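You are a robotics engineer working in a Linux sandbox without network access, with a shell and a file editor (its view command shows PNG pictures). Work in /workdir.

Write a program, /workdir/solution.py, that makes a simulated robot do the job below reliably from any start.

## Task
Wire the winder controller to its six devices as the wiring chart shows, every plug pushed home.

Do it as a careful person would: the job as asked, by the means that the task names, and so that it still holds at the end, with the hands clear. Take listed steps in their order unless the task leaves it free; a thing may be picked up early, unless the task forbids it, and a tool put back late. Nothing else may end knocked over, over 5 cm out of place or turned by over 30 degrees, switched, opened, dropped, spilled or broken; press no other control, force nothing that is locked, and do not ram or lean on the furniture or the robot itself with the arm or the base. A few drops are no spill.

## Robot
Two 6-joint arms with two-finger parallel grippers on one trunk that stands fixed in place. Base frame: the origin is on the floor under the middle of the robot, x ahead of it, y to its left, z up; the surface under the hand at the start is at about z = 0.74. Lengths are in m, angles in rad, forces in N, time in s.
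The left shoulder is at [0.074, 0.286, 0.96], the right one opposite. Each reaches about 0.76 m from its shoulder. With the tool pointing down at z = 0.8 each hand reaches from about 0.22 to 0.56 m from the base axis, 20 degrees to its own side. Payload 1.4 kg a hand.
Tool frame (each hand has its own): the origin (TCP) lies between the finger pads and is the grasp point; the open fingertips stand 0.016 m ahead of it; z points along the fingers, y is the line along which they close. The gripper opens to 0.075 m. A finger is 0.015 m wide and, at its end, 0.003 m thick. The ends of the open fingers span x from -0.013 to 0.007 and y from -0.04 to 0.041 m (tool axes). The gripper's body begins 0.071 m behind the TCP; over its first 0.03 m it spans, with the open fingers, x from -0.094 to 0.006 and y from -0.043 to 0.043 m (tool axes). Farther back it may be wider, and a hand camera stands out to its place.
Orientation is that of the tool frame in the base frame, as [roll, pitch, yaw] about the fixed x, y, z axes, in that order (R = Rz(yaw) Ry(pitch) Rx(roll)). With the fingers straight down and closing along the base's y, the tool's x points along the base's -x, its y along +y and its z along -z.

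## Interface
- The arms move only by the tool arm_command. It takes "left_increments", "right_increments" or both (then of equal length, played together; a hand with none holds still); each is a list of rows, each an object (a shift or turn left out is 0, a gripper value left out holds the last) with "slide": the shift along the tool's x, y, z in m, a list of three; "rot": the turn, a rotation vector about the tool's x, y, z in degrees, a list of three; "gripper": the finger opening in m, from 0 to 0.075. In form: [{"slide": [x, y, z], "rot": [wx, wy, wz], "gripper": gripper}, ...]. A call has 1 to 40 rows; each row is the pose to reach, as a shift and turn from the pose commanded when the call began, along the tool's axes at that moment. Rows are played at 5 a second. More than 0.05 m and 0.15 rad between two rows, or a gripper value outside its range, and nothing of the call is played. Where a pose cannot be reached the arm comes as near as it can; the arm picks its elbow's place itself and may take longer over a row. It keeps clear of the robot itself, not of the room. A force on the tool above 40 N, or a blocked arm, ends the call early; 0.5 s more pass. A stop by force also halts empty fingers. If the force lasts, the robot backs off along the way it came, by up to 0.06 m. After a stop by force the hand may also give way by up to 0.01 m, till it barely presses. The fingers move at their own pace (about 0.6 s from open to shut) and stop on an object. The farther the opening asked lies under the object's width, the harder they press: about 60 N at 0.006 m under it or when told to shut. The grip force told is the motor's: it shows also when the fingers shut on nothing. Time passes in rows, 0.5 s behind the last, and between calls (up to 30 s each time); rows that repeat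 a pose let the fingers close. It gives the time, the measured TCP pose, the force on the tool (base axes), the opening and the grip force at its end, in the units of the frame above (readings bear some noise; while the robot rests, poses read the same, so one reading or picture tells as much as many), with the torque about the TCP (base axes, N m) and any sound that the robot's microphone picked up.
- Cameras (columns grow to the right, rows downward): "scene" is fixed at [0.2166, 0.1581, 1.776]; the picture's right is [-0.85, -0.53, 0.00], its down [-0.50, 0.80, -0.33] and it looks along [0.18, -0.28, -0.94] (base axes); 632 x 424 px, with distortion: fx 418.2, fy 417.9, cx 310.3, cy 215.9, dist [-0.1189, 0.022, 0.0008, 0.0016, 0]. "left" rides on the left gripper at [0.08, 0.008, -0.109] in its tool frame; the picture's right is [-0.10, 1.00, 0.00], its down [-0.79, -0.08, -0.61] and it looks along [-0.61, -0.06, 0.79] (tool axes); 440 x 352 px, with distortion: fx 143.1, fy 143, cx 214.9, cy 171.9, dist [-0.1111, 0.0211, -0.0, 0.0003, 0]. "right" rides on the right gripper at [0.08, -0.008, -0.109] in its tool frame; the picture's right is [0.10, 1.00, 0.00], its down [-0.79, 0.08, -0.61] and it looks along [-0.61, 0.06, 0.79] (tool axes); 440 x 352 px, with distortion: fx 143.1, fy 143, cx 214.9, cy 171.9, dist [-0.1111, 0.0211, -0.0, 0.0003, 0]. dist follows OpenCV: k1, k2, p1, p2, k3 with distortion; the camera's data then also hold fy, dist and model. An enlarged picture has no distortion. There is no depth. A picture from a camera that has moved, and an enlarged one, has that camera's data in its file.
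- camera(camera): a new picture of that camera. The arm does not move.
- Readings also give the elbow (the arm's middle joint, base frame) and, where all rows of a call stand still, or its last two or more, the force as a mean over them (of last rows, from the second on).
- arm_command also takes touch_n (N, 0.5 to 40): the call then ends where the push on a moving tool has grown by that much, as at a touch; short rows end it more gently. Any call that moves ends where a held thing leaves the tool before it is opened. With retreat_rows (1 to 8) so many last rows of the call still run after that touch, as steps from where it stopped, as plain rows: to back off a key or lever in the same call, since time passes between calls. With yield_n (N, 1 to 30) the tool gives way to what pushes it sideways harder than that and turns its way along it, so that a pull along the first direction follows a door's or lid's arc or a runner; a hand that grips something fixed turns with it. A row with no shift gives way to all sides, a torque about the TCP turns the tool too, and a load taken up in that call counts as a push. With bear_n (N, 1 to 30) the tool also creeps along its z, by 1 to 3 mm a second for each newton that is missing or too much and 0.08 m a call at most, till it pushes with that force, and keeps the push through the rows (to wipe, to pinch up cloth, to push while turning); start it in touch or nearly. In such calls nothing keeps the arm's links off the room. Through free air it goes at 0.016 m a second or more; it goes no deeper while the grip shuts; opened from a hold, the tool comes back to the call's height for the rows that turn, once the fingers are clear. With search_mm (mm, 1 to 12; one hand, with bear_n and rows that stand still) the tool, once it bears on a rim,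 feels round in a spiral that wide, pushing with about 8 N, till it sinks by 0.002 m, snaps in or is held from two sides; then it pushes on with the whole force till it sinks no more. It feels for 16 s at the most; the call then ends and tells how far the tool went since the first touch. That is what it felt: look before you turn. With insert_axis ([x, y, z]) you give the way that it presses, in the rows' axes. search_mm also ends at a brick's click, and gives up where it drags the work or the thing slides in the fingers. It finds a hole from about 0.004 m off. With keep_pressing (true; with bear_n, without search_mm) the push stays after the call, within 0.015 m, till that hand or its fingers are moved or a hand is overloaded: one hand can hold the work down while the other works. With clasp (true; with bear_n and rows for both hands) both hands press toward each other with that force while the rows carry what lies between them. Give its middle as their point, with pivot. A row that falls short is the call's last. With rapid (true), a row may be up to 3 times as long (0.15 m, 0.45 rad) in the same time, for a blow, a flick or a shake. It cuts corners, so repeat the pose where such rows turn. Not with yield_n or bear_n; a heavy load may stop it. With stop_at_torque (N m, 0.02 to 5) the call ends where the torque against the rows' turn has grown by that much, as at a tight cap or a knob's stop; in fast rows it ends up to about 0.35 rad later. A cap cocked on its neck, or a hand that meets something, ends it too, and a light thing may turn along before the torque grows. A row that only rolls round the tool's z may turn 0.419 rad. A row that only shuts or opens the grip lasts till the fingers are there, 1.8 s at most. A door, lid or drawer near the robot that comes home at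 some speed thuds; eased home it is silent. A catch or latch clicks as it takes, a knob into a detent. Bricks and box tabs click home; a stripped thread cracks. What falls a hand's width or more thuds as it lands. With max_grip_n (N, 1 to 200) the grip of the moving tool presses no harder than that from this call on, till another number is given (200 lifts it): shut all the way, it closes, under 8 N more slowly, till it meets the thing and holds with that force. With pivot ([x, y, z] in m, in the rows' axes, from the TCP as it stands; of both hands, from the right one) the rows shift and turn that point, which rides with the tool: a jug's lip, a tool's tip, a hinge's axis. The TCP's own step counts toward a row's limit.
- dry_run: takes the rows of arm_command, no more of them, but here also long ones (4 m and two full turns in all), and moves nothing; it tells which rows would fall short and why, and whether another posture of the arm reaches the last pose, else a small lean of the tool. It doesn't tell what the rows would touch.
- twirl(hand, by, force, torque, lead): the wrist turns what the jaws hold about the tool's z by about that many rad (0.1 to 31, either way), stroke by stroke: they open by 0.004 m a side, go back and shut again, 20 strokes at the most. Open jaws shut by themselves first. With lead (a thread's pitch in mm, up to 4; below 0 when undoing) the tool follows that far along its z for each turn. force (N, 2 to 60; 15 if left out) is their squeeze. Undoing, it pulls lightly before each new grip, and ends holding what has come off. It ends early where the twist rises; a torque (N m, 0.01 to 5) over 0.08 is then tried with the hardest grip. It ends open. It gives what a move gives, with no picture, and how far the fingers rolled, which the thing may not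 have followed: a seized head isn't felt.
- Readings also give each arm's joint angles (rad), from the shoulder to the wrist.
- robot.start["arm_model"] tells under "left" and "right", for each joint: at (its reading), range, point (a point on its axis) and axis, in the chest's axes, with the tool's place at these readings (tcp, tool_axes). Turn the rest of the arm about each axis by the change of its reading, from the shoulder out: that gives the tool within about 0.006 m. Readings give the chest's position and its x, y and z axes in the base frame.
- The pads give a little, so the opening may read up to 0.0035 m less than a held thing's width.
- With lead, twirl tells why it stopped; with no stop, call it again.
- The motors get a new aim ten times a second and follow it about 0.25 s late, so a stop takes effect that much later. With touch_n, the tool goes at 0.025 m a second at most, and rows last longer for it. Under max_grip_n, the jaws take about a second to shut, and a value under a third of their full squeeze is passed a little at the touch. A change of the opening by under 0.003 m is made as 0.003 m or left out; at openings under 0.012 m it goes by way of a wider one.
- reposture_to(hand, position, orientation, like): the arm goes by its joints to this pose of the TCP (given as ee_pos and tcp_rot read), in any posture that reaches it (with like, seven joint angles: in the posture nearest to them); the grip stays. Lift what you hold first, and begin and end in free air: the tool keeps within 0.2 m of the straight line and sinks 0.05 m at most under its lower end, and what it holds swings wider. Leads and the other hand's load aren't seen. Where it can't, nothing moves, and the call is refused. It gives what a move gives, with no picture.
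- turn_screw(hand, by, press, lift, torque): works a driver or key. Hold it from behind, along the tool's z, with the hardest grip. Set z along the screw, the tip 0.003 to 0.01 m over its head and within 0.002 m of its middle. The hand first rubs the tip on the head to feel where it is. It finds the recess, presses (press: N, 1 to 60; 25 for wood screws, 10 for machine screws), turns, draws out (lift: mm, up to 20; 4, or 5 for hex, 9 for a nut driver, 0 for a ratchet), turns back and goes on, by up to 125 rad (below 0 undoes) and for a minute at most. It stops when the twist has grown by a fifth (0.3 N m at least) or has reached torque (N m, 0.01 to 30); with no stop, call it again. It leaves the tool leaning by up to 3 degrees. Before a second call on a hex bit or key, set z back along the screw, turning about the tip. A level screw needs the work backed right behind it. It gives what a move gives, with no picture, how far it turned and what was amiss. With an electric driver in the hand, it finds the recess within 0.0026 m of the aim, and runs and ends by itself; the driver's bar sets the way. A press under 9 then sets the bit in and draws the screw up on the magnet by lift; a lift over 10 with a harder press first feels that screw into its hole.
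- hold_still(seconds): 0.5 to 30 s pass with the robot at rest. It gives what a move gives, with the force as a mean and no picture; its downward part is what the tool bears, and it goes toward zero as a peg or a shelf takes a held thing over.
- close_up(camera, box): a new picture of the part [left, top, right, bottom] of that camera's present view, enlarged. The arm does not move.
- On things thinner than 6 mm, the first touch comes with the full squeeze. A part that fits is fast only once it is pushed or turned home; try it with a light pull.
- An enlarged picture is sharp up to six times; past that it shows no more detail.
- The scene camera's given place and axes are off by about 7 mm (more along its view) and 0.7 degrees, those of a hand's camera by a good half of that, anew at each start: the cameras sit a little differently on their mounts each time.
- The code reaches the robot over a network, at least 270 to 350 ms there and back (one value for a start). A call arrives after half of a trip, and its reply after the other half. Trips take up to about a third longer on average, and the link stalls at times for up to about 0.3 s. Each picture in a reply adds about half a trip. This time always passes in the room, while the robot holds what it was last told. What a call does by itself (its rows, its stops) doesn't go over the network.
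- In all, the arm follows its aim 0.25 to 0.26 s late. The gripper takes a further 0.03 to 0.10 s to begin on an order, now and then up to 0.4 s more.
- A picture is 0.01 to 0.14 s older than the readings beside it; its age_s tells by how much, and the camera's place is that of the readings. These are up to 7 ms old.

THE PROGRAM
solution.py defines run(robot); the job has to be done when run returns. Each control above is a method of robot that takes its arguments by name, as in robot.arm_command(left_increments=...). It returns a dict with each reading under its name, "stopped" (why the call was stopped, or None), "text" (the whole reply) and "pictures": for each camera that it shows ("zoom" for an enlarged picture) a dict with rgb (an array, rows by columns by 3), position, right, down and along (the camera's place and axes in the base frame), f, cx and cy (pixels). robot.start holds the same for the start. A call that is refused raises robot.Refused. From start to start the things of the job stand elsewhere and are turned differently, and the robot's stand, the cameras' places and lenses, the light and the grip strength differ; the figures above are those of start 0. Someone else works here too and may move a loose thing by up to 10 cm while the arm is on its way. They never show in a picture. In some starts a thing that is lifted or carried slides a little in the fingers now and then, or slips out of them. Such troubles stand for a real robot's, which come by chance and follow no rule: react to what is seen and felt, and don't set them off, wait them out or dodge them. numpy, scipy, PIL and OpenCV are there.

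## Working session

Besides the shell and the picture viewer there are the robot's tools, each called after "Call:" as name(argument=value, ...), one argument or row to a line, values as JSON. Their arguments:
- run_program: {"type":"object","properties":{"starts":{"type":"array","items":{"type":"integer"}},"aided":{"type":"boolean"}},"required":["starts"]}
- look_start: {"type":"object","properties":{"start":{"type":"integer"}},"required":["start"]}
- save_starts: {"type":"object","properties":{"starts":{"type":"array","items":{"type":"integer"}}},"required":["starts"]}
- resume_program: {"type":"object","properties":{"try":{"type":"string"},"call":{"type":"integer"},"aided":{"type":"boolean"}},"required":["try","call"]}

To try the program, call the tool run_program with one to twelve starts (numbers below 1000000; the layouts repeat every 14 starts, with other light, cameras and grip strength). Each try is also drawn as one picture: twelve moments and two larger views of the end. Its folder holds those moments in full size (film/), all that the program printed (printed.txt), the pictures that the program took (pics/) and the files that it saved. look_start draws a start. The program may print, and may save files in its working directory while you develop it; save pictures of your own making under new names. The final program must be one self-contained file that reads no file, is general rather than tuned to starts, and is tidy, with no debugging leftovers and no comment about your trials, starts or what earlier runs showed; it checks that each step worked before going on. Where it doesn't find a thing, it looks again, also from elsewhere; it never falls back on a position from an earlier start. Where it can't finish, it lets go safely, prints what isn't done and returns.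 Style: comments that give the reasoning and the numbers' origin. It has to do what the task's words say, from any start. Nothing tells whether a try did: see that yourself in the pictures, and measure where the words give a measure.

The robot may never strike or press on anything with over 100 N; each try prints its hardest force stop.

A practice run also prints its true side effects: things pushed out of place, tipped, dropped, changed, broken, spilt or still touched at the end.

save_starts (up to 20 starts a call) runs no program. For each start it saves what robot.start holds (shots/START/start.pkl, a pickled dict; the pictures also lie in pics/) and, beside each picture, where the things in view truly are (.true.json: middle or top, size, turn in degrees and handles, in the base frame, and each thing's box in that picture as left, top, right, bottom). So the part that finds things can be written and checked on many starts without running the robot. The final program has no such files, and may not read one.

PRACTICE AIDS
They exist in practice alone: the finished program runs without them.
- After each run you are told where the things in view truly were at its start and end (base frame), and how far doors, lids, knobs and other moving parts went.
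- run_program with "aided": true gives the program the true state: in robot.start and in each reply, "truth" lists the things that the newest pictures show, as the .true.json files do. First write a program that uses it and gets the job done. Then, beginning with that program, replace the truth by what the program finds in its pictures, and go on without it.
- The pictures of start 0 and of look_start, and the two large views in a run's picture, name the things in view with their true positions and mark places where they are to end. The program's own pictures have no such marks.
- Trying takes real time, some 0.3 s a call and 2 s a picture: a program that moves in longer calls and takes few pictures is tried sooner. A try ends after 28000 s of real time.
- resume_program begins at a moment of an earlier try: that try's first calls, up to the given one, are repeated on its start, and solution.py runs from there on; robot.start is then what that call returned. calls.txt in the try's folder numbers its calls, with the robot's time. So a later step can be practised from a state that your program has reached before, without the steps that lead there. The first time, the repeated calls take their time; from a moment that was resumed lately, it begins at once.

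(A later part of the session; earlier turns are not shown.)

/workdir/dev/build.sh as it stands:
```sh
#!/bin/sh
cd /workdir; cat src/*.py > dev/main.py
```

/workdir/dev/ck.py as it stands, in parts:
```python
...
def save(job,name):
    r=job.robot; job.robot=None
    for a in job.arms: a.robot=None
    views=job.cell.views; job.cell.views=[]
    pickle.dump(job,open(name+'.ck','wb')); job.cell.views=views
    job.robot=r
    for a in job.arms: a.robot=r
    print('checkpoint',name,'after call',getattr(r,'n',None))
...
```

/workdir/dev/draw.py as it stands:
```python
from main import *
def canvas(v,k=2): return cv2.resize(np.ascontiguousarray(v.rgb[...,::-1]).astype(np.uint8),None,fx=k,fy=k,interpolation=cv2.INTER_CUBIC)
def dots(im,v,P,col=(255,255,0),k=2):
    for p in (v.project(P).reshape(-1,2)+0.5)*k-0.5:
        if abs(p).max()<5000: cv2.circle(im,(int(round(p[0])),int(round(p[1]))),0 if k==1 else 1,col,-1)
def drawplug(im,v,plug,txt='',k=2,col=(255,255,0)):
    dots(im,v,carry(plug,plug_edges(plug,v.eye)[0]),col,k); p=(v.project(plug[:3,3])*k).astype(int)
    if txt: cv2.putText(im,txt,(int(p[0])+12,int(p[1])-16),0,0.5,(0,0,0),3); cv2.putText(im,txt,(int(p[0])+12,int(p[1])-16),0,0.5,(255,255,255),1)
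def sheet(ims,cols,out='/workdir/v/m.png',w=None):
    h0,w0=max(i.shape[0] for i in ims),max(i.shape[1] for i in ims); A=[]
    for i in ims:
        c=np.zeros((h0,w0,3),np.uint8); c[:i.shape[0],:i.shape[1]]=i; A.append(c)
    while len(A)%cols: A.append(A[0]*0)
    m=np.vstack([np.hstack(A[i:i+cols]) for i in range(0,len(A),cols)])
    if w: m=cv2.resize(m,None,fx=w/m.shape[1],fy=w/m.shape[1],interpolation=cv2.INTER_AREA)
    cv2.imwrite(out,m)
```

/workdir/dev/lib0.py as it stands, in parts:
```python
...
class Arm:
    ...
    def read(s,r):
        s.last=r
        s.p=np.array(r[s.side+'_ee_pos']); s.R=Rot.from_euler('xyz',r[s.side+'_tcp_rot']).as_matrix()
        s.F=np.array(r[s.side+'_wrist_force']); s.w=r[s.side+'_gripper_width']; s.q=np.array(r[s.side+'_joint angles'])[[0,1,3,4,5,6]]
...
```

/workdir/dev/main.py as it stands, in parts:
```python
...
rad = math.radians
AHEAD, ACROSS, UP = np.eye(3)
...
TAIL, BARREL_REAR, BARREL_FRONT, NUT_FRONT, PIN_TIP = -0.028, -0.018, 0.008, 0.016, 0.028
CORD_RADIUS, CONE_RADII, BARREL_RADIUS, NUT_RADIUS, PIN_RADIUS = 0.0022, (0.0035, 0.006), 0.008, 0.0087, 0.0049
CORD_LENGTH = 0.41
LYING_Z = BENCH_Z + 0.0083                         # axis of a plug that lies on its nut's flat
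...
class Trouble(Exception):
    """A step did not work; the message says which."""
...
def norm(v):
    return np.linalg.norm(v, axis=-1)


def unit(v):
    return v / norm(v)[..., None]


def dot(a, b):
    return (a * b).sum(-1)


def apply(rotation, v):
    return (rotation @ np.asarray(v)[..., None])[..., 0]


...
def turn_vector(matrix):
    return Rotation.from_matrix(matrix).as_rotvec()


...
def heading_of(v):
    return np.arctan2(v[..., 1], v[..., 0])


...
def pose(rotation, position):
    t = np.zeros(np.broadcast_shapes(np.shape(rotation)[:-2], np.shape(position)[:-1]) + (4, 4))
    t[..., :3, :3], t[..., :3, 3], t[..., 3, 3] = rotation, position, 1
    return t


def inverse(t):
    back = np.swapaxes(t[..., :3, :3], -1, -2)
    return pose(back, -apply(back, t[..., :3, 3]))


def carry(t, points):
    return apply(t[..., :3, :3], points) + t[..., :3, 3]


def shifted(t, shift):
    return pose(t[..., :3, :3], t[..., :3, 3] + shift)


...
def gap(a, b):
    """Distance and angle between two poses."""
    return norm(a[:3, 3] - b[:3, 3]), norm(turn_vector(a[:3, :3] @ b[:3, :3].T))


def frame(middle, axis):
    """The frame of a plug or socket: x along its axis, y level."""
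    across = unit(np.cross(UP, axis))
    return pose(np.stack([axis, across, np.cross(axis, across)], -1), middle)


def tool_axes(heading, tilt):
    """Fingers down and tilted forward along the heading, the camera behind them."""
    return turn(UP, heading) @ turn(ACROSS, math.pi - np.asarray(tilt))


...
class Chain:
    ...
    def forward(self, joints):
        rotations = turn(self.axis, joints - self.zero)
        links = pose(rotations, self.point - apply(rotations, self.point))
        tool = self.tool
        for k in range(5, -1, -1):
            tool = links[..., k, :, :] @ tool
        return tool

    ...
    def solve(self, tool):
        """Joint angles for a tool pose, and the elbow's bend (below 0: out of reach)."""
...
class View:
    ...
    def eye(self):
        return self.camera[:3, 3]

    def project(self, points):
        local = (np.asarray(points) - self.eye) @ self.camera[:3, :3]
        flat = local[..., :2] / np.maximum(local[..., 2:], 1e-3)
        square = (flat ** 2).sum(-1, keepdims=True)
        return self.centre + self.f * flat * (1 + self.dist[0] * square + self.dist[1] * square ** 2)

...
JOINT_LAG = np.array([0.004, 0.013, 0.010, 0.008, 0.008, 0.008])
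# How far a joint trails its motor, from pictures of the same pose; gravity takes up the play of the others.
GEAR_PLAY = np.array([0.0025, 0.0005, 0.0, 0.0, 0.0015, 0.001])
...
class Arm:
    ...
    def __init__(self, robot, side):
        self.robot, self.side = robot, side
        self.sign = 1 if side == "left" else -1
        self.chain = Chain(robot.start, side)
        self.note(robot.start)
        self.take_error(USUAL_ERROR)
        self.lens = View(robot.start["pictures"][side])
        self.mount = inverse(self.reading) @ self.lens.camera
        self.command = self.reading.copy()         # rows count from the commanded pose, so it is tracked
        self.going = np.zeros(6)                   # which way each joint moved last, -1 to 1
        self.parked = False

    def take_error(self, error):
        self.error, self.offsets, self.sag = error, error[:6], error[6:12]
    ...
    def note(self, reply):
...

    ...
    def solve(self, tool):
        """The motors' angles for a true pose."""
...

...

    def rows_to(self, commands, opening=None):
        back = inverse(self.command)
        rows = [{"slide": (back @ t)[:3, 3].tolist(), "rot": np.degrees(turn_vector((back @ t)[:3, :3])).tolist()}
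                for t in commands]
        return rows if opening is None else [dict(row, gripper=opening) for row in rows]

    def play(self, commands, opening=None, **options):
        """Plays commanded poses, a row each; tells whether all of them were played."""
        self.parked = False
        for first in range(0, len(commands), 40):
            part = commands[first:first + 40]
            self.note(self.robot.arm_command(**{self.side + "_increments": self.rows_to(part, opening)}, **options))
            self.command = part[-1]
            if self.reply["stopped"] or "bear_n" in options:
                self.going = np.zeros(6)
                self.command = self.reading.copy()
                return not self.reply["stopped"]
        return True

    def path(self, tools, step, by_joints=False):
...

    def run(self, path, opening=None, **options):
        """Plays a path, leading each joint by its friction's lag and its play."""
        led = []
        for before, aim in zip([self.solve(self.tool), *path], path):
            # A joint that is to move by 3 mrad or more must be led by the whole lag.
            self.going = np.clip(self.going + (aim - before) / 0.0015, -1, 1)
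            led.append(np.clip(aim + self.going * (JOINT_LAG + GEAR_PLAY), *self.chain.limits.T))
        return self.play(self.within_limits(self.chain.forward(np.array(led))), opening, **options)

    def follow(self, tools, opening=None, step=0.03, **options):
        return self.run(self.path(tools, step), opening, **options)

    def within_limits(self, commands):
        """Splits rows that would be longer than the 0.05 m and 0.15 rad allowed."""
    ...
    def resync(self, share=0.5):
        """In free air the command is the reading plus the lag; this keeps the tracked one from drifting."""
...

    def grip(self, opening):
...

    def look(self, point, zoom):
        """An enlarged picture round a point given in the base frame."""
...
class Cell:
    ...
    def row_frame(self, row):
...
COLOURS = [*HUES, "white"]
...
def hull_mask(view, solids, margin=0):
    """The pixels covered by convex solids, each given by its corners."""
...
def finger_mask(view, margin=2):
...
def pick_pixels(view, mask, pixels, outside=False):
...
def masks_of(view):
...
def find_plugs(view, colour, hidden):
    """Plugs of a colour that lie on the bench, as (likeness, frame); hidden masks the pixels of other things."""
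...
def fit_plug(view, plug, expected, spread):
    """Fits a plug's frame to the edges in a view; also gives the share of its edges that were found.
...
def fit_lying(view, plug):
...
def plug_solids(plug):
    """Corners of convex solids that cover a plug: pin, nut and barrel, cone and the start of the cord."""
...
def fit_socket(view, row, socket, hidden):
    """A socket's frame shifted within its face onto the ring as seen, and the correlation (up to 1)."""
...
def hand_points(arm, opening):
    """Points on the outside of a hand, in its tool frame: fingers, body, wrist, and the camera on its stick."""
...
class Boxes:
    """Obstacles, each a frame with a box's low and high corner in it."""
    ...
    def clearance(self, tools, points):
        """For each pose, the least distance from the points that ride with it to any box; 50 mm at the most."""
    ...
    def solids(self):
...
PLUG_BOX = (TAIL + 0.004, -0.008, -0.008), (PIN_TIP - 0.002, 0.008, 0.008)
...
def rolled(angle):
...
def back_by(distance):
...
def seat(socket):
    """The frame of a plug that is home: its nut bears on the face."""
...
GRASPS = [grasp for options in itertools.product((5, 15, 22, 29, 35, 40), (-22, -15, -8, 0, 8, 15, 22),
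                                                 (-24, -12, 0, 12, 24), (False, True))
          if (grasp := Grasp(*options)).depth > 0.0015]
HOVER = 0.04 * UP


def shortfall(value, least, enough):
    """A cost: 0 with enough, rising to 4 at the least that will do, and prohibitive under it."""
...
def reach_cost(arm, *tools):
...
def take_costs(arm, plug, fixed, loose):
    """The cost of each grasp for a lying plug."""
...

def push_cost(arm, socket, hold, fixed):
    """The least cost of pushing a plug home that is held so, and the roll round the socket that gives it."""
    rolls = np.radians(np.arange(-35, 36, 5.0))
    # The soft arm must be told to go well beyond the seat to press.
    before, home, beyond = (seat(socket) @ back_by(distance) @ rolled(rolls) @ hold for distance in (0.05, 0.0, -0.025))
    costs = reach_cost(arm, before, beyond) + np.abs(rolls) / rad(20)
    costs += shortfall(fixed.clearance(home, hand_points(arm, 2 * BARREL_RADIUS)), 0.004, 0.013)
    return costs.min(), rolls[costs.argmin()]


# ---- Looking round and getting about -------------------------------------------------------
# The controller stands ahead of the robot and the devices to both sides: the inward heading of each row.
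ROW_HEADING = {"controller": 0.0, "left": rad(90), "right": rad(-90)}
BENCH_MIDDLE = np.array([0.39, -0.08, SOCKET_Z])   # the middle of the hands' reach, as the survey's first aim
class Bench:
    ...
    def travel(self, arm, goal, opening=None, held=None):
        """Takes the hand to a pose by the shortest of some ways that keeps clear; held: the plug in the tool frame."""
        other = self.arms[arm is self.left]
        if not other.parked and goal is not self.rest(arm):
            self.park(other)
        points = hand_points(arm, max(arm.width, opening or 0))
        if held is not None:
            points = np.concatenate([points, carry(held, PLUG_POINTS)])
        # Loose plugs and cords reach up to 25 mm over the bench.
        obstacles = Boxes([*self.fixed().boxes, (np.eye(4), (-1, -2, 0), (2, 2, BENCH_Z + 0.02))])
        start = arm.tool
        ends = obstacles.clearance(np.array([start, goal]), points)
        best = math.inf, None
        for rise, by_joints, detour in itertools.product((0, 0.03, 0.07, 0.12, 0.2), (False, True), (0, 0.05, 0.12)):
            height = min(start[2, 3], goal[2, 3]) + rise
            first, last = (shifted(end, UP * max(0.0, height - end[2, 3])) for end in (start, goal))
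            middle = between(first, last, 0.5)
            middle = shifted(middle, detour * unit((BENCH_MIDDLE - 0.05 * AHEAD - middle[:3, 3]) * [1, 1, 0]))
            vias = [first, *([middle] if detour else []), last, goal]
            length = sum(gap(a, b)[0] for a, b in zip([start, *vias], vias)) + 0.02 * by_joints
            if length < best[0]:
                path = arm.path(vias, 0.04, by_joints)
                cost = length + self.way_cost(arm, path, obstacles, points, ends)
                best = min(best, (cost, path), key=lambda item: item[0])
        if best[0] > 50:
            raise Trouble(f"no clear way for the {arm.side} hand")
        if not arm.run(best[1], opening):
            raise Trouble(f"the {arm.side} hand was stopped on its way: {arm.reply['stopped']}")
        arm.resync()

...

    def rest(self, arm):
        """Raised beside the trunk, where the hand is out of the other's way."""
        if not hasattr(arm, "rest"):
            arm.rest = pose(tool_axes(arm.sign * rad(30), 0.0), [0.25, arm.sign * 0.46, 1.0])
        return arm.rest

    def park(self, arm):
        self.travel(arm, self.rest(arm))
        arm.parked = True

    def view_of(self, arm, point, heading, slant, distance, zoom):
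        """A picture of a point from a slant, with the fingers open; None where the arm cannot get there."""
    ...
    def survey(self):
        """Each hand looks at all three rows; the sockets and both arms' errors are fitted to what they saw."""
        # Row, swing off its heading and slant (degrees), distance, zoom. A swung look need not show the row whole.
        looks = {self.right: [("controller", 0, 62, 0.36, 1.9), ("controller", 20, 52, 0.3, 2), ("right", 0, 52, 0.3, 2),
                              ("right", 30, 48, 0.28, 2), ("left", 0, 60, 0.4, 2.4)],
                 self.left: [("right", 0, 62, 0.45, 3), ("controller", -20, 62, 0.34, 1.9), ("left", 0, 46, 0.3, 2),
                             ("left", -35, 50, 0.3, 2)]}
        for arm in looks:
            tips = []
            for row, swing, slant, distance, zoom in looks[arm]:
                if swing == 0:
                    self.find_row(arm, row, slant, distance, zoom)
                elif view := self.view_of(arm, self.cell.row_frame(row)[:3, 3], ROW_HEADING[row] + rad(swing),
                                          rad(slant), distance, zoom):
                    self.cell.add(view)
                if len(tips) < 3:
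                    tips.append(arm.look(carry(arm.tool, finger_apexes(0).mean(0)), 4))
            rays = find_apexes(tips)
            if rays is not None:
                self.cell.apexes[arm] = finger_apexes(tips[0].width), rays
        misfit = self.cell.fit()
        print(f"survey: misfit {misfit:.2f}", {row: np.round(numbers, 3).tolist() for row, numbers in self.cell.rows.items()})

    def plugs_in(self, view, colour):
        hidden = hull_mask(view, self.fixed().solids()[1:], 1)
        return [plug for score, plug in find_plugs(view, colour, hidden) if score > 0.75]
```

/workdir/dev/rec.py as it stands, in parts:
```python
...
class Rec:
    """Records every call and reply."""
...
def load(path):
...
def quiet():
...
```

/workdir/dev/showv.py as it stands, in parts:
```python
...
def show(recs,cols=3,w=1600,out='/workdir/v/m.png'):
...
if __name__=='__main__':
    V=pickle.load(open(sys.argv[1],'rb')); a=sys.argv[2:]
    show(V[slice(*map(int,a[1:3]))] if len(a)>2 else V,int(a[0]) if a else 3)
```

```bash
cd /workdir && python3 - <<'EOF'
s=open('src/20_arm.py').read()
s=s.replace('''# How far a joint trails its motor''','''# The joints' stiffness (N m a rad): the torque told in a push, over how far each then trails its command.
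STIFFNESS = np.array([80, 80, 80, 10, 10, 10])
# How far a joint trails its motor''')
s=s.replace('''    def rows_to(self''','''    def winding(self, joints, point, force):
        """How far the motors must aim past these angles for a point of the tool to push with a force.

        A command that merely lies beyond the touch would tip the soft wrist by half a degree a newton.
        """
        places = carry(self.chain.forward(joints[..., None, :] + 1e-5 * np.eye(7, 6)), point)
        return dot(places[..., :6, :] - places[..., 6:, :], force[..., None, :]) / 1e-5 / STIFFNESS

    def rows_to(self''')
s=s.replace('''    def run(self, path, opening=None, **options):
        """Plays a path, leading each joint by its friction's lag and its play."""
        led = []
        for before, aim in zip([self.solve(self.tool), *path], path):
            # A joint that is to move by 3 mrad or more must be led by the whole lag.
            self.going = np.clip(self.going + (aim - before) / 0.0015, -1, 1)
            led.append(np.clip(aim + self.going * (JOINT_LAG + GEAR_PLAY), *self.chain.limits.T))
        return self.play(self.within_limits(self.chain.forward(np.array(led))), opening, **options)
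''','''    def run(self, path, opening=None, winding=0.0):
        """Plays a path, leading each joint by its friction's lag and its play."""
        led = []
        for before, aim in zip([self.solve(self.tool), *path], path):
            # A joint that is to move by 3 mrad or more must be led by the whole lag.
            self.going = np.clip(self.going + (aim - before) / 0.0015, -1, 1)
            led.append(aim + self.going * (JOINT_LAG + GEAR_PLAY))
        aims = np.clip(np.array(led) + winding, *self.chain.limits.T)
        return self.play(self.within_limits(self.chain.forward(aims)), opening)
''')
s=s.replace('''    def follow(self, tools, opening=None, step=0.03, **options):
        return self.run(self.path(tools, step), opening, **options)''','''    def follow(self, tools, opening=None, step=0.03):
        return self.run(self.path(tools, step), opening)''')
s=s.replace('''    def play(self, commands, opening=None, **options):
        """Plays commanded poses, a row each; tells whether all of them were played."""
        self.parked = False
        for first in range(0, len(commands), 40):
            part = commands[first:first + 40]
            self.note(self.robot.arm_command(**{self.side + "_increments": self.rows_to(part, opening)}, **options))
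            self.command = part[-1]
            if self.reply["stopped"] or "bear_n" in options:
                self.going = np.zeros(6)
                self.command = self.reading.copy()
                return not self.reply["stopped"]
        return True
''','''    def play(self, commands, opening=None):
        """Plays commanded poses, a row each; tells whether all of them were played."""
        self.parked, self.heard = False, ""
        for first in range(0, len(commands), 40):
            part = commands[first:first + 40]
            self.note(self.robot.arm_command(**{self.side + "_increments": self.rows_to(part, opening)}))
            self.command = part[-1]
            self.heard += str(self.reply.get("heard", ""))
            if self.reply["stopped"]:              # the robot then takes the measured pose as its command
                self.going = np.zeros(6)
                self.command = self.reading.copy()
                return False
        return True
''')
s=s.replace('''        self.parked = False

    def take_error''','''        # Raised beside the trunk, the hand is out of the other's way.
        self.rest = pose(tool_axes(self.sign * rad(30), 0.0), [0.25, self.sign * 0.46, 1.0])
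        self.parked, self.heard = False, ""

    def take_error''')
open('src/20_arm.py','w').write(s)

s=open('src/50_space.py').read()
old=s[s.index("def push_cost("):]
new='''def push_cost(arm, socket, hold, fixed):
    """The least cost of pushing a plug home that is held so, and the roll round the socket that gives it."""
    rolls = np.radians(np.arange(-35, 36, 5.0))
    before, home = (seat(socket) @ back_by(distance) @ rolled(rolls) @ hold for distance in (LEAD_IN, 0.0))
    costs = reach_cost(arm, before, home) + np.abs(rolls) / rad(20)
    joints = arm.solve(home)
    aims = joints + arm.winding(joints, inverse(hold)[:3, 3], 25 * socket[:3, 0])
    low, high = arm.chain.limits.T
    costs += shortfall(np.minimum(aims - low, high - aims).min(-1), -0.1, 0.1)
    costs += shortfall(fixed.clearance(home, hand_points(arm, 2 * BARREL_RADIUS)), 0.004, 0.013)
    return costs.min(), rolls[costs.argmin()]
'''
s=s.replace(old,new).replace("HOVER = 0.04 * UP\n","HOVER = 0.04 * UP\nLEAD_IN = 0.045                                    # the straight run up to a socket\n")
open('src/50_space.py','w').write(s)

s=open('src/60_bench.py').read()
old=s[s.index("    def rest(self, arm):"):s.index("    def park(self")]
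s=s.replace(old,"").replace("self.rest(arm)","arm.rest")
s=s[:s.index("    def plugs_in(")]
s+='''    def loose_count(self, colour):
        return 2 - list(self.seated.values()).count(colour)

    def note_plugs(self, view):
        """Brings the list of loose plugs up to date with what a view shows."""
        hidden = hull_mask(view, self.fixed().solids()[1:], 1)

        def in_sight(plug):
            pixels = view.project(carry(plug, [[TAIL, 0, 0], [0, 0, 0], [NUT_FRONT, 0, 0]]))
            covered = pick_pixels(view, hidden | masks_of(view)["fingers"], pixels, outside=True)
            return not covered.any() and norm(plug[:3, 3] - view.eye) < 0.42

        view.plugs = {}
        for colour in filter(self.loose_count, COLOURS):
            found = [fit_lying(view, plug)[0] for score, plug in find_plugs(view, colour, hidden) if score > 0.75]
            unseen = [old for old in self.lying[colour]
                      if not in_sight(old) and all(gap(old, plug)[0] > 0.03 for plug in found)]
            view.plugs[colour], self.lying[colour] = found, (found + unseen)[:self.loose_count(colour)]

    def look_down(self, aim, swing=0.0, slant=rad(12)):
        """Notes the plugs round a place on the bench, with the hand that is out if that can get over it."""
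        for arm in sorted(self.arms, key=lambda arm: arm.parked):
            view = self.view_of(arm, aim, heading_of(aim - arm.chain.point[0]) + swing, slant, 0.32, 2)
            if view is not None:
                return self.note_plugs(view)

    def scan(self, enough, near=BENCH_MIDDLE, thorough=False):
        """Looks over the bench, nearest places first, till enough is known; thorough: farther out and from aside."""
        middle = self.cell.row_frame("controller")[:3, 3] * [1, 1, 0] + LYING_Z * UP
        passes = [((-0.29, -0.1), (0.27, 0.0, -0.27), 0.0, 12)]
        if thorough:
            passes += [((-0.33, -0.15, 0.05), (0.36, 0.12, -0.12, -0.36), 40, 22), ((-0.29, -0.1), (0.27, 0.0, -0.27), -40, 30)]
        for backs, sides, swing, slant in passes:
            aims = [middle + [back, side, 0] for back in backs for side in sides]
            while aims and not enough():
                near = aims.pop(int(np.argmin(norm(np.array(aims) - near))))
                self.look_down(near, rad(swing), rad(slant))

'''
s=s.replace('''        print(f"survey: misfit''','''        for view in self.cell.views:
            self.note_plugs(view)
        print(f"survey: misfit''')
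open('src/60_bench.py','w').write(s)
EOF
cat > src/70_job.py <<'EOF'
# ---- Wiring ------------------------------------------------------------------------------
LEAD_SPAN = CORD_LENGTH - 2 * TAIL                 # between the middles of a taut lead's plugs
PIN_LENGTH = PIN_TIP - NUT_FRONT
HELD_WIDTH = 0.0135, 0.0165                        # the 16 mm barrel reads 15; a cord caught beside it adds 2.5
IN_HAND_SPREAD = np.array([0.004, 0.0007, 0.002, 0.1, 0.03])     # flat pads leave a plug free in their plane only


class Job(Bench):
    def __init__(self, robot):
        super().__init__(robot)
        self.push_force = 16.0                     # N; raised to what the plugs turn out to need

    def loose(self, but):
        return Boxes([(plug, *PLUG_BOX) for plugs in self.lying.values() for plug in plugs if plug is not but])

    def plan(self, colour, name):
        """The cheapest (cost, arm, plug, grasp) that takes a plug of the colour straight into the socket."""
        socket, fixed, plans = self.socket(name), self.fixed(), []
        for arm in self.arms:
            pushes = {}
            for grasp in GRASPS:
                if grasp.tilt not in pushes and not grasp.flipped:
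                    pushes[grasp.tilt] = push_cost(arm, socket, grasp.hold, fixed)[0] + abs(grasp.tilt - rad(35)) / rad(15)
            pushes = np.array([pushes[grasp.tilt] + 100 * grasp.flipped for grasp in GRASPS])
            for plug in self.lying[colour] if pushes.min() < 50 else []:
                costs = take_costs(arm, plug, fixed, self.loose(plug)) + pushes
                # The nearer end leaves the lead lying straight, and changing hands takes time.
                extra = gap(plug, socket)[0] / 0.1 + 1.0 * arm.parked
                plans.append((costs.min() + extra, arm, plug, GRASPS[costs.argmin()]))
        return min(plans, key=lambda plan: plan[0], default=(math.inf, None, None, None))

    def take(self, arm, colour, plug, grasp):
        """Picks a plug up and gives its frame in the tool's; None if it turns out to lie elsewhere."""
        self.travel(arm, shifted(plug @ grasp.take, HOVER), 0.045)
        view = arm.look(plug[:3, 3], 3.5)
        self.note_plugs(view)
        DEBUG(view, "hover", plug=(view.plugs[colour] or [plug])[0])
        near = [other for other in view.plugs[colour] if gap(plug, other)[0] < 0.015 and gap(plug, other)[1] < rad(15)]
        if not near:
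            self.lying[colour] = [other for other in self.lying[colour] if other is not plug]
            return None
        plug = near[0]
        tool = plug @ grasp.take
        arm.follow([shifted(tool, HOVER / 2), tool, tool], grasp.opening, step=0.01)
        short = arm.tool[2, 3] - tool[2, 3]
        print("  down", np.round((arm.tool - tool)[:3, 3] * 1000, 1), "plug", np.round(plug[:3, 3] * 1000, 1))
        if short < 0.005:
            arm.grip(0.0)
        if short >= 0.005 or not HELD_WIDTH[0] < arm.width < HELD_WIDTH[1]:
            width = arm.width
            DEBUG(arm.look(plug[:3, 3], 3.5), "bad grip")
            self.let_go(arm, UP)
            raise Trouble(f"the fingers did not close on the {colour} plug alone ({width:.4f}, {short:.4f})")
        self.lying[colour] = [other for other in self.lying[colour] if other is not plug]
        self.lost = plug[:3, 3]
        arm.follow([shifted(arm.tool, HOVER)], step=0.02)
        return self.held_plug(arm, colour, inverse(grasp.hold))[0]

    def held_plug(self, arm, colour, held, point=None):
        """Looks how the plug lies in the fingers: its frame in the tool's, and the view."""
        expected = arm.tool @ held
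        view = arm.look(expected[:3, 3] if point is None else point, 4)
        plug, share = fit_plug(view, expected, expected, IN_HAND_SPREAD)
        moved = inverse(expected) @ plug
        print("  in hand", np.round(moved[:3, 3] * 1000, 1), np.round(np.degrees(turn_vector(moved[:3, :3])), 1), f"{share:.2f}", arm.width)
        DEBUG(view, "held", plug=plug)
        if arm.width < HELD_WIDTH[0]:
            self.lost = expected[:3, 3]
            raise Trouble(f"the {colour} plug slipped out of the fingers")
        return inverse(view.tool) @ plug, view

    def let_go(self, arm, way):
        """Opens the fingers with no load on them, and draws the hand back."""
        here = arm.tool
        arm.grip(0.028)
        arm.follow([shifted(here, 0.045 * way)], step=0.025)
        arm.resync()

    def insert(self, arm, colour, name, held):
        """Pushes the held plug home and lets go of it."""
        socket = self.socket(name)
        cost, roll = push_cost(arm, socket, inverse(held), self.fixed())
        if cost > 50:
            raise Trouble(f"the {colour} plug cannot be pushed home as it is held")

        def tool_at(depth):
            """The tool's pose with the pin's tip so far inside the socket."""
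            return seat(socket) @ back_by(PIN_LENGTH - np.asarray(depth)) @ rolled(roll) @ inverse(held)

        def tip():
            return carry(inverse(socket) @ arm.tool @ held, PIN_TIP * AHEAD)

        def press(tools, forces):
            path = arm.solve(np.asarray(tools))
            done = arm.run(path, winding=arm.winding(path, held[:3, 3], np.outer(forces, socket[:3, 0])))
            print(f"  press {forces[-1]:.0f}: tip", np.round(tip() * 1000, 1), "F", np.round(arm.force @ socket[:3, :3], 1), arm.heard, arm.reply["stopped"] or "")
            return done

        self.travel(arm, tool_at(PIN_LENGTH - LEAD_IN), held=held)
        for radius in (0.003, 0.004, 0.003, 0.005):
            arm.follow([tool_at(-0.008)], step=0.01)
            held, view = self.held_plug(arm, colour, held, socket[:3, 3])
            plug = view.tool @ held
            seen, score = fit_socket(view, name[0], socket, finger_mask(view) | hull_mask(view, plug_solids(plug), 1))
            print("  socket", np.round((inverse(socket) @ seen)[:3, 3] * 1000, 1), f"{score:.2f}", "tip", np.round(tip() * 1000, 1))
            DEBUG(view, "near", plug=plug, socket=seen)
            if score > 0.7:
                socket = seen
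            # A spiral out and back in, bearing lightly on the face, lets the pin drop into the hole.
            count = round(radius / 0.000125)
            turns = np.arange(count) * 2 * math.pi / 7
            radii = radius * np.interp(np.arange(count), [-1, 0.75 * count, count - 1], [0, 1, 0])
            spiral = shifted(tool_at(0.005), apply(socket[:3, :3], radii[:, None] * np.column_stack([0 * turns, np.cos(turns), np.sin(turns)])))
            press([tool_at(-0.003), tool_at(0.001), *spiral, *[tool_at(0.008)] * 2], [0, 1.5, *[3] * count, 8, 8])
            if tip()[0] > 0.0075:
                for force in (self.push_force, self.push_force + 3, self.push_force + 6, self.push_force + 10):
                    if not press([tool_at(PIN_LENGTH)] * 3, [force] * 3) or "snap" in arm.heard:
                        break
            # A light pull: a plug that is home stays, any other comes out.
            press([tool_at(0.002)] * 3, [0.0] * 3)
            if tip()[0] > 0.008:
                self.seated[name] = colour
                self.let_go(arm, -arm.tool[:3, 2])
                return
            arm.follow([tool_at(-0.025)], step=0.02)
        raise Trouble(f"the {colour} plug did not go home")

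    def drag(self, colour, moved):
        """Guesses where the lead's other plug lies after this one was moved."""
        for k, plug in enumerate(self.lying[colour]):
            away = (plug[:3, 3] - moved) * [1, 1, 0]
            if norm(away) > LEAD_SPAN:
                self.lying[colour][k] = frame(plug[:3, 3] - away + LEAD_SPAN * unit(away), unit(away))

    def connect(self, colour, name):
        """Gets a plug of the colour home in the socket, trying again after anything that goes wrong."""
        self.lost = BENCH_MIDDLE
        for attempt in range(8):
            self.scan(lambda: self.lying[colour], self.lost, thorough=True)
            cost, arm, plug, grasp = self.plan(colour, name)
            if cost > 50:
                print("NO PLAN", colour, name, [np.round(p[:3, 3], 3) for p in self.lying[colour]])
                return
            print(colour, name, arm.side, f"cost {cost:.1f}", np.round(np.degrees([grasp.tilt, grasp.roll, grasp.swing])), np.round(plug[:2, 3], 3),
                  round(math.degrees(heading_of(plug[:3, 0]))), "t", arm.reply["time"])
            self.lost = plug[:3, 3]
            try:
                held = self.take(arm, colour, plug, grasp)
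                if held is not None:
                    self.insert(arm, colour, name, held)
                    self.drag(colour, seat(self.socket(name))[:3, 3])
                    return
            except Trouble as trouble:
                print("TROUBLE", trouble)
                if arm.width < 0.02:
                    self.let_go(arm, UP)
EOF
cat > dev/devrun.py <<'EOF'
import sys
sys.path.insert(0,'/workdir/dev')
import main
from main import *
import rec,pickle,ck
np.set_printoptions(precision=4,suppress=True,linewidth=250)
_f=[None]
def DEBUG(v,tag,**k):
    if _f[0] is None: _f[0]=open('views.pkl','wb')
    pickle.dump((tag,v.rgb.astype(np.uint8),v.camera,v.tool,v.f,v.centre,v.width,k),_f[0]); _f[0].flush()
main.DEBUG=DEBUG
CH={'yellow':(0,'left',2),'orange':(1,'left',0),'purple':(2,'left',1),'white':(3,'right',0),'blue':(4,'right',1),'red':(5,'right',2)}
EOF
python3 - <<'EOF'
s=open('/workdir/dev/showv.py').read()
s=s.replace("V=pickle.load(open(sys.argv[1],'rb')); a=sys.argv[2:]","import rec; V=rec.load(sys.argv[1]); a=sys.argv[2:]; V=[(f'{i} '+v[0],*v[1:]) for i,v in enumerate(V)]")
s=s.replace("show(V[slice(*map(int,a[1:3]))] if len(a)>2 else V,int(a[0]) if a else 3)","""sel=a[1] if len(a)>1 else ':'
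    V=V[slice(*[int(x) if x else None for x in sel.split(':')])] if ':' in sel else [V[int(x)] for x in sel.split(',')] if sel[0].isdigit() else [v for v in V if sel in v[0]]
    show(V,int(a[0]) if a else 3)""")
open('/workdir/dev/showv.py','w').write(s)
EOF
cat > solution.py <<'EOF'
import sys
sys.path.insert(0,'/workdir/dev')
from devrun import *
def run(robot):
    robot=rec.Rec(robot); rec.quiet()
    J=Job(robot); J.survey(); print({c:len(p) for c,p in J.lying.items()})
    J.scan(lambda: all(len(p)==2 for p in J.lying.values())); print({c:[np.round(q[:2,3],3).tolist() for q in p] for c,p in J.lying.items()})
    ck.save(J,'survey')
    order=sorted(COLOURS,key=lambda c:-np.mean([p[0,3] for p in J.lying[c]] or [0]))
    for c in order[:2]:
        k,row,j=CH[c]
        J.connect(c,(row,j)); ck.save(J,c+'1'); J.connect(c,('controller',k)); ck.save(J,c+'2')
EOF
sh dev/build.sh; python3 -c "import sys; sys.path.insert(0,'dev'); import main"
```

```text
(no output)
```

Call:
run_program(
  starts=[0,5],
)

```text
start 0: the program ran to its end; ended at 236 s after 130 calls; force stops 0; side effects: none; picture: runs/015_start0/film.png
truly, at the start (base frame, m): orange lead middle [0.342, -0.021, 0.743]; orange plug middle [0.319, 0.212, 0.748], turned 5.0 degrees; orange plug middle [0.364, -0.254, 0.748], turned -174.0 degrees; purple lead middle [0.52, -0.221, 0.743]; purple plug middle [0.467, 0.007, 0.748], turned 13.0 degrees; purple plug middle [0.573, -0.448, 0.748], turned -167.0 degrees; yellow lead middle [0.425, -0.181, 0.743]; yellow plug middle [0.401, 0.052, 0.748], turned 6.0 degrees; yellow plug middle [0.448, -0.413, 0.748], turned -175.0 degrees; red lead middle [0.302, -0.123, 0.743]; red plug middle [0.311, 0.111, 0.748],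 turned -2.0 degrees; red plug middle [0.292, -0.357, 0.748], turned 178.0 degrees; blue lead middle [0.527, -0.051, 0.743]; blue plug middle [0.537, 0.183, 0.748], turned -3.0 degrees; blue plug middle [0.516, -0.284, 0.749], turned 175.0 degrees; white lead middle [0.416, -0.035, 0.744]
truly, at the end (base frame, m): orange lead middle [0.342, -0.021, 0.743]; orange plug middle [0.319, 0.212, 0.748], turned 5.0 degrees; orange plug middle [0.364, -0.254, 0.748], turned -174.0 degrees; purple lead middle [0.46, -0.004, 0.751]; purple plug middle [0.426, 0.224, 0.782], turned 1.0 degrees; purple plug middle [0.514, -0.231, 0.748], turned -164.0 degrees; yellow lead middle [0.399, -0.18, 0.743]; yellow plug middle [0.398, 0.05, 0.748], turned -5.0 degrees; yellow plug middle [0.447, -0.407, 0.748], turned -166.0 degrees; red lead middle [0.302, -0.123, 0.743]; red plug middle [0.311, 0.111, 0.748], turned -2.0 degrees; red plug middle [0.292, -0.357, 0.748], turned 178.0 degrees; blue lead middle [0.433, -0.229, 0.758]; blue plug middle [0.554, -0.19, 0.781], turned -90.0 degrees; blue plug middle [0.425, -0.424, 0.782], turned 179.0 degrees; white lead middle [0.394, -0.035, 0.744]

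start 5: the program ran to its end; ended at 434 s after 207 calls; force stops 2, the hardest at 56 N; side effects: none; picture: runs/015_start5/film.png
truly, at the start (base frame, m): orange lead middle [0.28, 0.02, 0.743]; orange plug middle [0.269, 0.254, 0.748], turned 3.0 degrees; orange plug middle [0.291, -0.214, 0.748], turned -177.0 degrees; purple lead middle [0.453, -0.11, 0.743]; purple plug middle [0.428, 0.121, 0.748], turned 3.0 degrees; purple plug middle [0.498, -0.338, 0.748], turned -173.0 degrees; yellow lead middle [0.339, -0.013, 0.743]; yellow plug middle [0.336, 0.221, 0.748], turned 1.0 degrees; yellow plug middle [0.342, -0.246, 0.748], turned -179.0 degrees; red lead middle [0.239, -0.089, 0.743]; red plug middle [0.245, 0.145, 0.748], turned -2.0 degrees; red plug middle [0.232, -0.323, 0.748], turned 178.0 degrees; blue lead middle [0.482, -0.027, 0.744]; blue plug middle [0.503, 0.206, 0.748], turned -4.0 degrees; blue plug middle [0.442, -0.257, 0.749], turned 169.0 degrees; white lead middle [0.396, -0.006, 0.743]
truly, at the end (base frame, m): orange lead middle [0.272, 0.02, 0.743]; orange plug middle [0.269, 0.254, 0.748], turned 3.0 degrees; orange plug middle [0.29, -0.214, 0.748], turned -173.0 degrees; purple lead middle [0.424, 0.072, 0.757]; purple plug middle [0.376, 0.269, 0.781], turned 1.0 degrees; purple plug middle [0.504, -0.02, 0.782], turned -91.0 degrees; yellow lead middle [0.33, -0.013, 0.743]; yellow plug middle [0.336, 0.221, 0.748], turned 1.0 degrees; yellow plug middle [0.318, -0.247, 0.748], turned 178.0 degrees; red lead middle [0.239, -0.089, 0.743]; red plug middle [0.245, 0.145, 0.748], turned -2.0 degrees; red plug middle [0.232, -0.323, 0.748], turned 178.0 degrees; blue lead middle [0.352, 0.008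, 0.748]; blue plug middle [0.47, -0.032, 0.752], turned -153.0 degrees; blue plug middle [0.451, -0.005, 0.749], turned -69.0 degrees; white lead middle [0.396, -0.006, 0.743]
```

```bash
cd /workdir; for d in $(ls -d runs/* | tail -2); do echo $d; cat $d/log.txt; done
```

```text
runs/015_start0
survey: misfit 0.55 {'controller': [0.568, -0.103, -0.009, -0.004], 'right': [0.42, -0.442, -1.586, -0.006], 'left': [0.425, 0.238, 1.575, -0.002]}
{'red': 2, 'orange': 0, 'yellow': 1, 'blue': 2, 'purple': 1, 'white': 1}
{'red': [[0.311, 0.105], [0.291, -0.36]], 'orange': [[0.319, 0.206], [0.362, -0.256]], 'yellow': [[0.402, 0.046], [0.443, -0.417]], 'blue': [[0.518, -0.294], [0.541, 0.183]], 'purple': [[0.462, 0.004], [0.568, -0.454]], 'white': [[0.4, 0.194], [0.416, -0.271]]}
checkpoint survey after call 32
blue ('right', 1) right cost 4.3 [35.  8. 12.] [ 0.518 -0.294] -97 t 31.4
  down [-0.3 -1.3 -0.8] plug [ 512.6 -288.1  750.2]
  in hand [-1.  -0.2  1.5] [ 0.  -1.4 -0.1] 0.81 0.0149
  in hand [-0.2 -0.3 -0. ] [0.  0.7 0.1] 0.88 0.0148
  socket [ 0.  -0.8  0.8] 0.93 tip [-8.2 -1.9 -2.1]
  press 8: tip [10.3  0.5  1.2] F [-7.3  2.4 -1.9]  
  press 16: tip [17.8  0.4  2. ] F [-15.4  -2.    0.1] snap 
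  press 0: tip [11.1 -0.5  0.4] F [ 5.8 -3.4 -2.6]  
checkpoint blue1 after call 47
blue ('controller', 4) right cost 2.4 [35.  0.  0.] [0.511 0.031] 79 t 95.3
  down [-1.8  0.8  1.3] plug [511.3  32.8 750.4]
  in hand [-0.7 -0.2 -1.2] [ 0.  -0.5  0. ] 0.87 0.0149
  in hand [-0.2  0.2  0.4] [0.  0.5 0.1] 0.96 0.0149
  socket [ 0.  -0.8  2. ] 0.98 tip [-9.4  1.1 -1. ]
  press 8: tip [ 8.2 -0.7  2.3] F [-14.5  -1.1   0.5]  
  press 16: tip [15.4 -1.1  3.7] F [-24.9  -1.1   2.2] snap 
  press 0: tip [10.6  0.7  1. ] F [ 7.8  1.8 -3.7]  
checkpoint blue2 after call 61
purple ('left', 1) right cost 2.9 [35.  0.  0.] [0.466 0.007] 103 t 126.9
  down [-0.9  0.9  0.9] plug [465.4   7.8 749.6]
  in hand [-1.4 -0.1 -0.6] [-0.  -0.2 -0.1] 0.84 0.0149
  in hand [ 0.2 -0.1  0.1] [-0.   0.1  0.1] 0.88 0.0149
  socket [0. 1. 1.] 0.94 tip [-10.6  -1.6   2.6]
  press 8: tip [ 4.2 -1.6  0.8] F [-8.6 -0.5 -0.2]  
  press 0: tip [-0.8  0.1 -4.4] F [ 5.4 -4.9 -1.4]  
  in hand [ 1.2 -0.3  0.1] [-0.  -0.4  0.3] 0.82 0.0149
  socket [ 0.  -0.2  0.4] 0.98 tip [-6.9 -3.2  9.1]
  press 8: tip [10.8  1.2  2.2] F [-15.5   4.8   0. ]  
  press 16: tip [18.3  2.3  4.5] F [-18.7   2.6   0.1] snap 
  press 0: tip [11.3 -0.5  1.1] F [ 2.2 -0.6 -2.4]  
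checkpoint purple1 after call 80
purple ('controller', 2) right cost 3.6 [40.  0. 12.] [ 0.514 -0.231] -73 t 172.2
  down [ 0.1  0.3 13.6] plug [ 511.6 -235.1  750.2]
TROUBLE the fingers did not close on the purple plug alone (0.0304, 0.0136)
purple ('controller', 2) right cost 3.7 [40.  0. 24.] [ 0.512 -0.235] -74 t 183.0
  down [ 2.7  1.1 17.7] plug [ 511.6 -235.6  750.8]
TROUBLE the fingers did not close on the purple plug alone (0.0371, 0.0177)
purple ('controller', 2) right cost 3.7 [40.  0. 24.] [ 0.512 -0.236] -74 t 190.7
  down [ 1.5 -1.8 15.8] plug [ 511.5 -235.4  750.4]
TROUBLE the fingers did not close on the purple plug alone (0.0369, 0.0158)
purple ('controller', 2) right cost 3.7 [40.  0. 24.] [ 0.512 -0.235] -74 t 198.2
  down [-0.6  0.1 17.5] plug [ 511.3 -235.3  750.3]
TROUBLE the fingers did not close on the purple plug alone (0.0365, 0.0175)
purple ('controller', 2) right cost 3.7 [40.  0. 24.] [ 0.511 -0.235] -74 t 205.9
  down [-1.3 -1.5 16. ] plug [ 511.4 -235.3  750.3]
TROUBLE the fingers did not close on the purple plug alone (0.0373, 0.0160)
purple ('controller', 2) right cost 3.7 [40.  0. 24.] [ 0.511 -0.235] -74 t 213.6
  down [-0.5 -1.3 15.4] plug [ 511.3 -235.5  750.2]
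TROUBLE the fingers did not close on the purple plug alone (0.0369, 0.0154)
purple ('controller', 2) right cost 3.7 [40.  0. 24.] [ 0.511 -0.235] -74 t 220.9
  down [-0.4 -1.2 16.1] plug [ 511.3 -235.2  750.3]
TROUBLE the fingers did not close on the purple plug alone (0.0365, 0.0161)
purple ('controller', 2) right cost 3.7 [40.  0. 24.] [ 0.511 -0.235] -74 t 228.2
  down [ 0.4 -1.  16.6] plug [ 511.2 -235.4  750.3]
TROUBLE the fingers did not close on the purple plug alone (0.0373, 0.0166)
checkpoint purple2 after call 130
runs/015_start5
survey: misfit 0.65 {'controller': [0.525, -0.059, -0.015, -0.004], 'right': [0.374, -0.401, -1.589, -0.0], 'left': [0.383, 0.284, 1.573, 0.001]}
{'red': 2, 'orange': 0, 'yellow': 0, 'blue': 1, 'purple': 2, 'white': 1}
{'red': [[0.234, -0.333], [0.255, 0.133]], 'orange': [[0.292, -0.226], [0.278, 0.242]], 'yellow': [[0.342, -0.258]], 'blue': [[0.441, -0.27], [0.516, 0.195]], 'purple': [[0.499, -0.349], [0.441, 0.11]], 'white': [[0.389, -0.252], [0.417, 0.216]]}
checkpoint survey after call 39
blue ('right', 1) right cost 3.4 [35.  0. 24.] [ 0.441 -0.27 ] -101 t 76.0
  down [-1.  -0.6 -0.1] plug [ 442.6 -266.4  748.4]
  in hand [ 1.7 -0.4  0.5] [ 0.  -2.   0.5] 0.75 0.015
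  in hand [ 0.1 -0.5  0.2] [0.  0.1 0.2] 0.87 0.015
  socket [ 0.  -0.4 -0.4] 0.95 tip [-9.1  0.  -1.1]
  press 8: tip [6.8 2.2 1.3] F [-9.9  2.5 -1.5]  
  press 0: tip [ 3.5 -0.4  0.5] F [ 1.2 -1.9  2.1]  
  in hand [ 1.5 -1.1  0.1] [ 0. -0.  0.] 0.87 0.015
  socket [ 0.  -0.4  0.2] 0.94 tip [-7.5 -1.2 -1.6]
  press 8: tip [7.5 2.4 0.8] F [-8.3  3.3  0.2]  
  press 0: tip [4.  0.4 0.2] F [ 2.2 -1.7  0.9]  
  in hand [-0.  -0.5  0.4] [-0.   0.2 -0.1] 0.83 0.015
  socket [0.  0.2 0. ] 0.95 tip [-8.5 -2.  -0.9]
  press 8: tip [ 1.8  0.5 -2. ] F [-10.6   2.   -1.4]  
  press 0: tip [-1.5 -1.2 -0.2] F [ 0.8 -3.5 -0.7]  
  in hand [ 0.6 -0.8  0.2] [ 0.  -0.2  0.1] 0.85 0.015
  socket [ 0.  -0.2  0. ] 0.95 tip [-8.4 -1.2 -0.9]
  press 8: tip [7.3 2.5 0.4] F [-10.4   0.3   0. ]  
  press 0: tip [ 4.2  0.2 -0.1] F [ 4.1 -4.9  1.2]  
TROUBLE the blue plug did not go home
blue ('right', 1) right cost 12.8 [ 35. -22.   0.] [0.516 0.195] 87 t 140.8
blue ('right', 1) right cost 9.0 [ 35. -15.   0.] [0.497 0.101] 71 t 155.3
  down [-0.5 -1.2  1.2] plug [487.8 109.  749.7]
  in hand [ 0.9  1.  -1. ] [-0.  -0.7 -0.4] 0.86 0.015
  in hand [ 0.8 -0.3  0.3] [-0.  -0.2  1.2] 0.89 0.015
  socket [ 0.  -0.4 -0.4] 0.96 tip [-8.7  0.3 -0.3]
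  press 8: tip [7.8 2.1 1.1] F [-10.5   1.9  -0.6]  
  press 16: tip [15.6  3.1  1.6] F [-16.6   1.5  -1.2] snap 
  press 0: tip [ 9.3 -0.4  0.7] F [ 4.5 -3.2 -1.5]  
checkpoint blue1 after call 89
blue ('controller', 4) right cost 5.8 [35. -8. 24.] [ 0.367 -0.373] -76 t 223.6
  down [-0.7 -3.7 22.3] plug [ 371.4 -369.8  748.7]
TROUBLE the fingers did not close on the blue plug alone (0.0368, 0.0223)
blue ('controller', 4) right cost 4.7 [ 35.  -8. -12.] [ 0.371 -0.37 ] -71 t 233.2
blue ('controller', 4) right cost 4.6 [ 35.  -8. -12.] [ 0.372 -0.371] -70 t 243.3
blue ('controller', 4) right cost 4.7 [ 35.  -8. -12.] [ 0.373 -0.372] -71 t 255.5
blue ('controller', 4) right cost 4.4 [35.  0.  0.] [ 0.373 -0.371] -70 t 267.8
  down [1.4 0.2 1. ] plug [ 371.3 -369.8  748.5]
  in hand [-0.7 -0.5  0. ] [-0.  -0.4  0.7] 0.92 0.0153
TROUBLE the right hand was stopped on its way: stopped in row 3 (right hand): the force on the tool passed its limit at 56 N (the readings are from after the stop); the commanded pose is now the measured one
blue ('controller', 4) right cost 4.2 [40.  0. 12.] [ 0.373 -0.366] -70 t 288.9
  down [ 1.7 -0.4  0.9] plug [ 372.4 -364.7  748.5]
  in hand [-0.2 -0.3 -0.8] [ 0.   1.8 -0. ] 0.83 0.015
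  in hand [ 0.6 -0.1  0.9] [-0.  -2.1  0. ] 0.74 0.015
  socket [0.  0.  0.6] 0.98 tip [-8.8  1.2  0.9]
  press 8: tip [ 7.2 -0.2  3.1] F [-14.6  -1.4   3.6]  
  press 0: tip [4.4 1.1 2.1] F [ 4.3  2.1 -0.6]  
  in hand [-0.2  0.   1.4] [ 0.  -2.2  0.5] 0.73 0.015
  socket [ 0.   0.  -0.2] 0.99 tip [-9.3  2.2  0.2]
  press 8: tip [ 1.   0.4 -3.2] F [-15.2  -1.4   2.2]  
  press 0: tip [-1.4  1.9 -3.9] F [ 4.   2.6 -1.8]  
  in hand [-0.1  0.1 -0.1] [ 0.  -0.9 -0. ] 0.68 0.015
  socket [ 0.   0.2 -0.2] 0.98 tip [-8.7  0.8  0.3]
  press 8: tip [ 0.4  0.1 -2.6] F [-16.3  -2.8   4.4]  
  press 0: tip [-2.3  1.  -3.9] F [ 2.1  0.6 -3.4]  
  in hand [ 0.8 -0.   0. ] [ 0.   0.5 -0.3] 0.71 0.015
  socket [0. 0. 0.] 0.98 tip [-8.8  1.1 -1.1]
  press 8: tip [ 0.4 -0.6 -4.9] F [-15.   -1.5   1.8]  
  press 0: tip [-2.1 -0.  -5.2] F [ 2.8  2.4 -0.9]  
TROUBLE the blue plug did not go home
blue ('controller', 4) right cost 4.8 [35. 15. 12.] [ 0.489 -0.183] -82 t 356.9
blue ('controller', 4) right cost 7.1 [40. 15. 12.] [ 0.495 -0.176] -80 t 367.3
checkpoint blue2 after call 178
purple ('left', 1) right cost 2.6 [35.  0.  0.] [0.437 0.114] 91 t 373.0
  down [-1.   0.5  0.4] plug [431.6 118.5 748.7]
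  in hand [-0.4  0.2 -0.2] [-0.  -0.6  0.2] 0.87 0.015
  in hand [ 0.3 -0.2  0.8] [ 0.   0.2 -0. ] 0.89 0.015
  socket [0.  4.2 3.2] 0.90 tip [-10.9  -0.9   0.9]
  press 8: tip [10.5  1.   1.4] F [-15.9   4.7  -0.4]  
  press 16: tip [16.1  1.3  4. ] F [-21.3   3.1   0.2]  
  press 19: tip [12.8  1.2 -0.7] F [-1.4 -0.4 -2.3]  stopped in row 3 (right hand): the arm was blocked; the commanded pose is now the measured one
  press 0: tip [10.7 -1.  -0.3] F [10.1 -4.4 -2.3]  
checkpoint purple1 after call 193
purple ('controller', 2) right cost 3.0 [40.  0. 12.] [ 0.469 -0.19 ] -79 t 403.8
  down [0.9 3.3 0.4] plug [ 468.9 -196.2  748.4]
  in hand [ 1.7 -0.   0. ] [ 0.  -1.4  0. ] 0.79 0.015
  in hand [0.7 0.1 0.1] [ 0.  -0.2  0.3] 0.88 0.015
  socket [0.  1.4 0.6] 0.98 tip [-8.1  0.7 -1.3]
  press 8: tip [ 7.7 -1.2  2.1] F [-13.8  -3.    2.1]  
  press 16: tip [15.6 -3.   3.3] F [-20.7  -3.9   1.1] snap 
  press 0: tip [9.7 1.2 1.4] F [ 5.3  3.1 -2.1]  
checkpoint purple2 after call 207
```

```bash
cd /workdir && python3 dev/showv.py runs/015_start0/views.pkl 4 4:20
```

```text
(no output)
```

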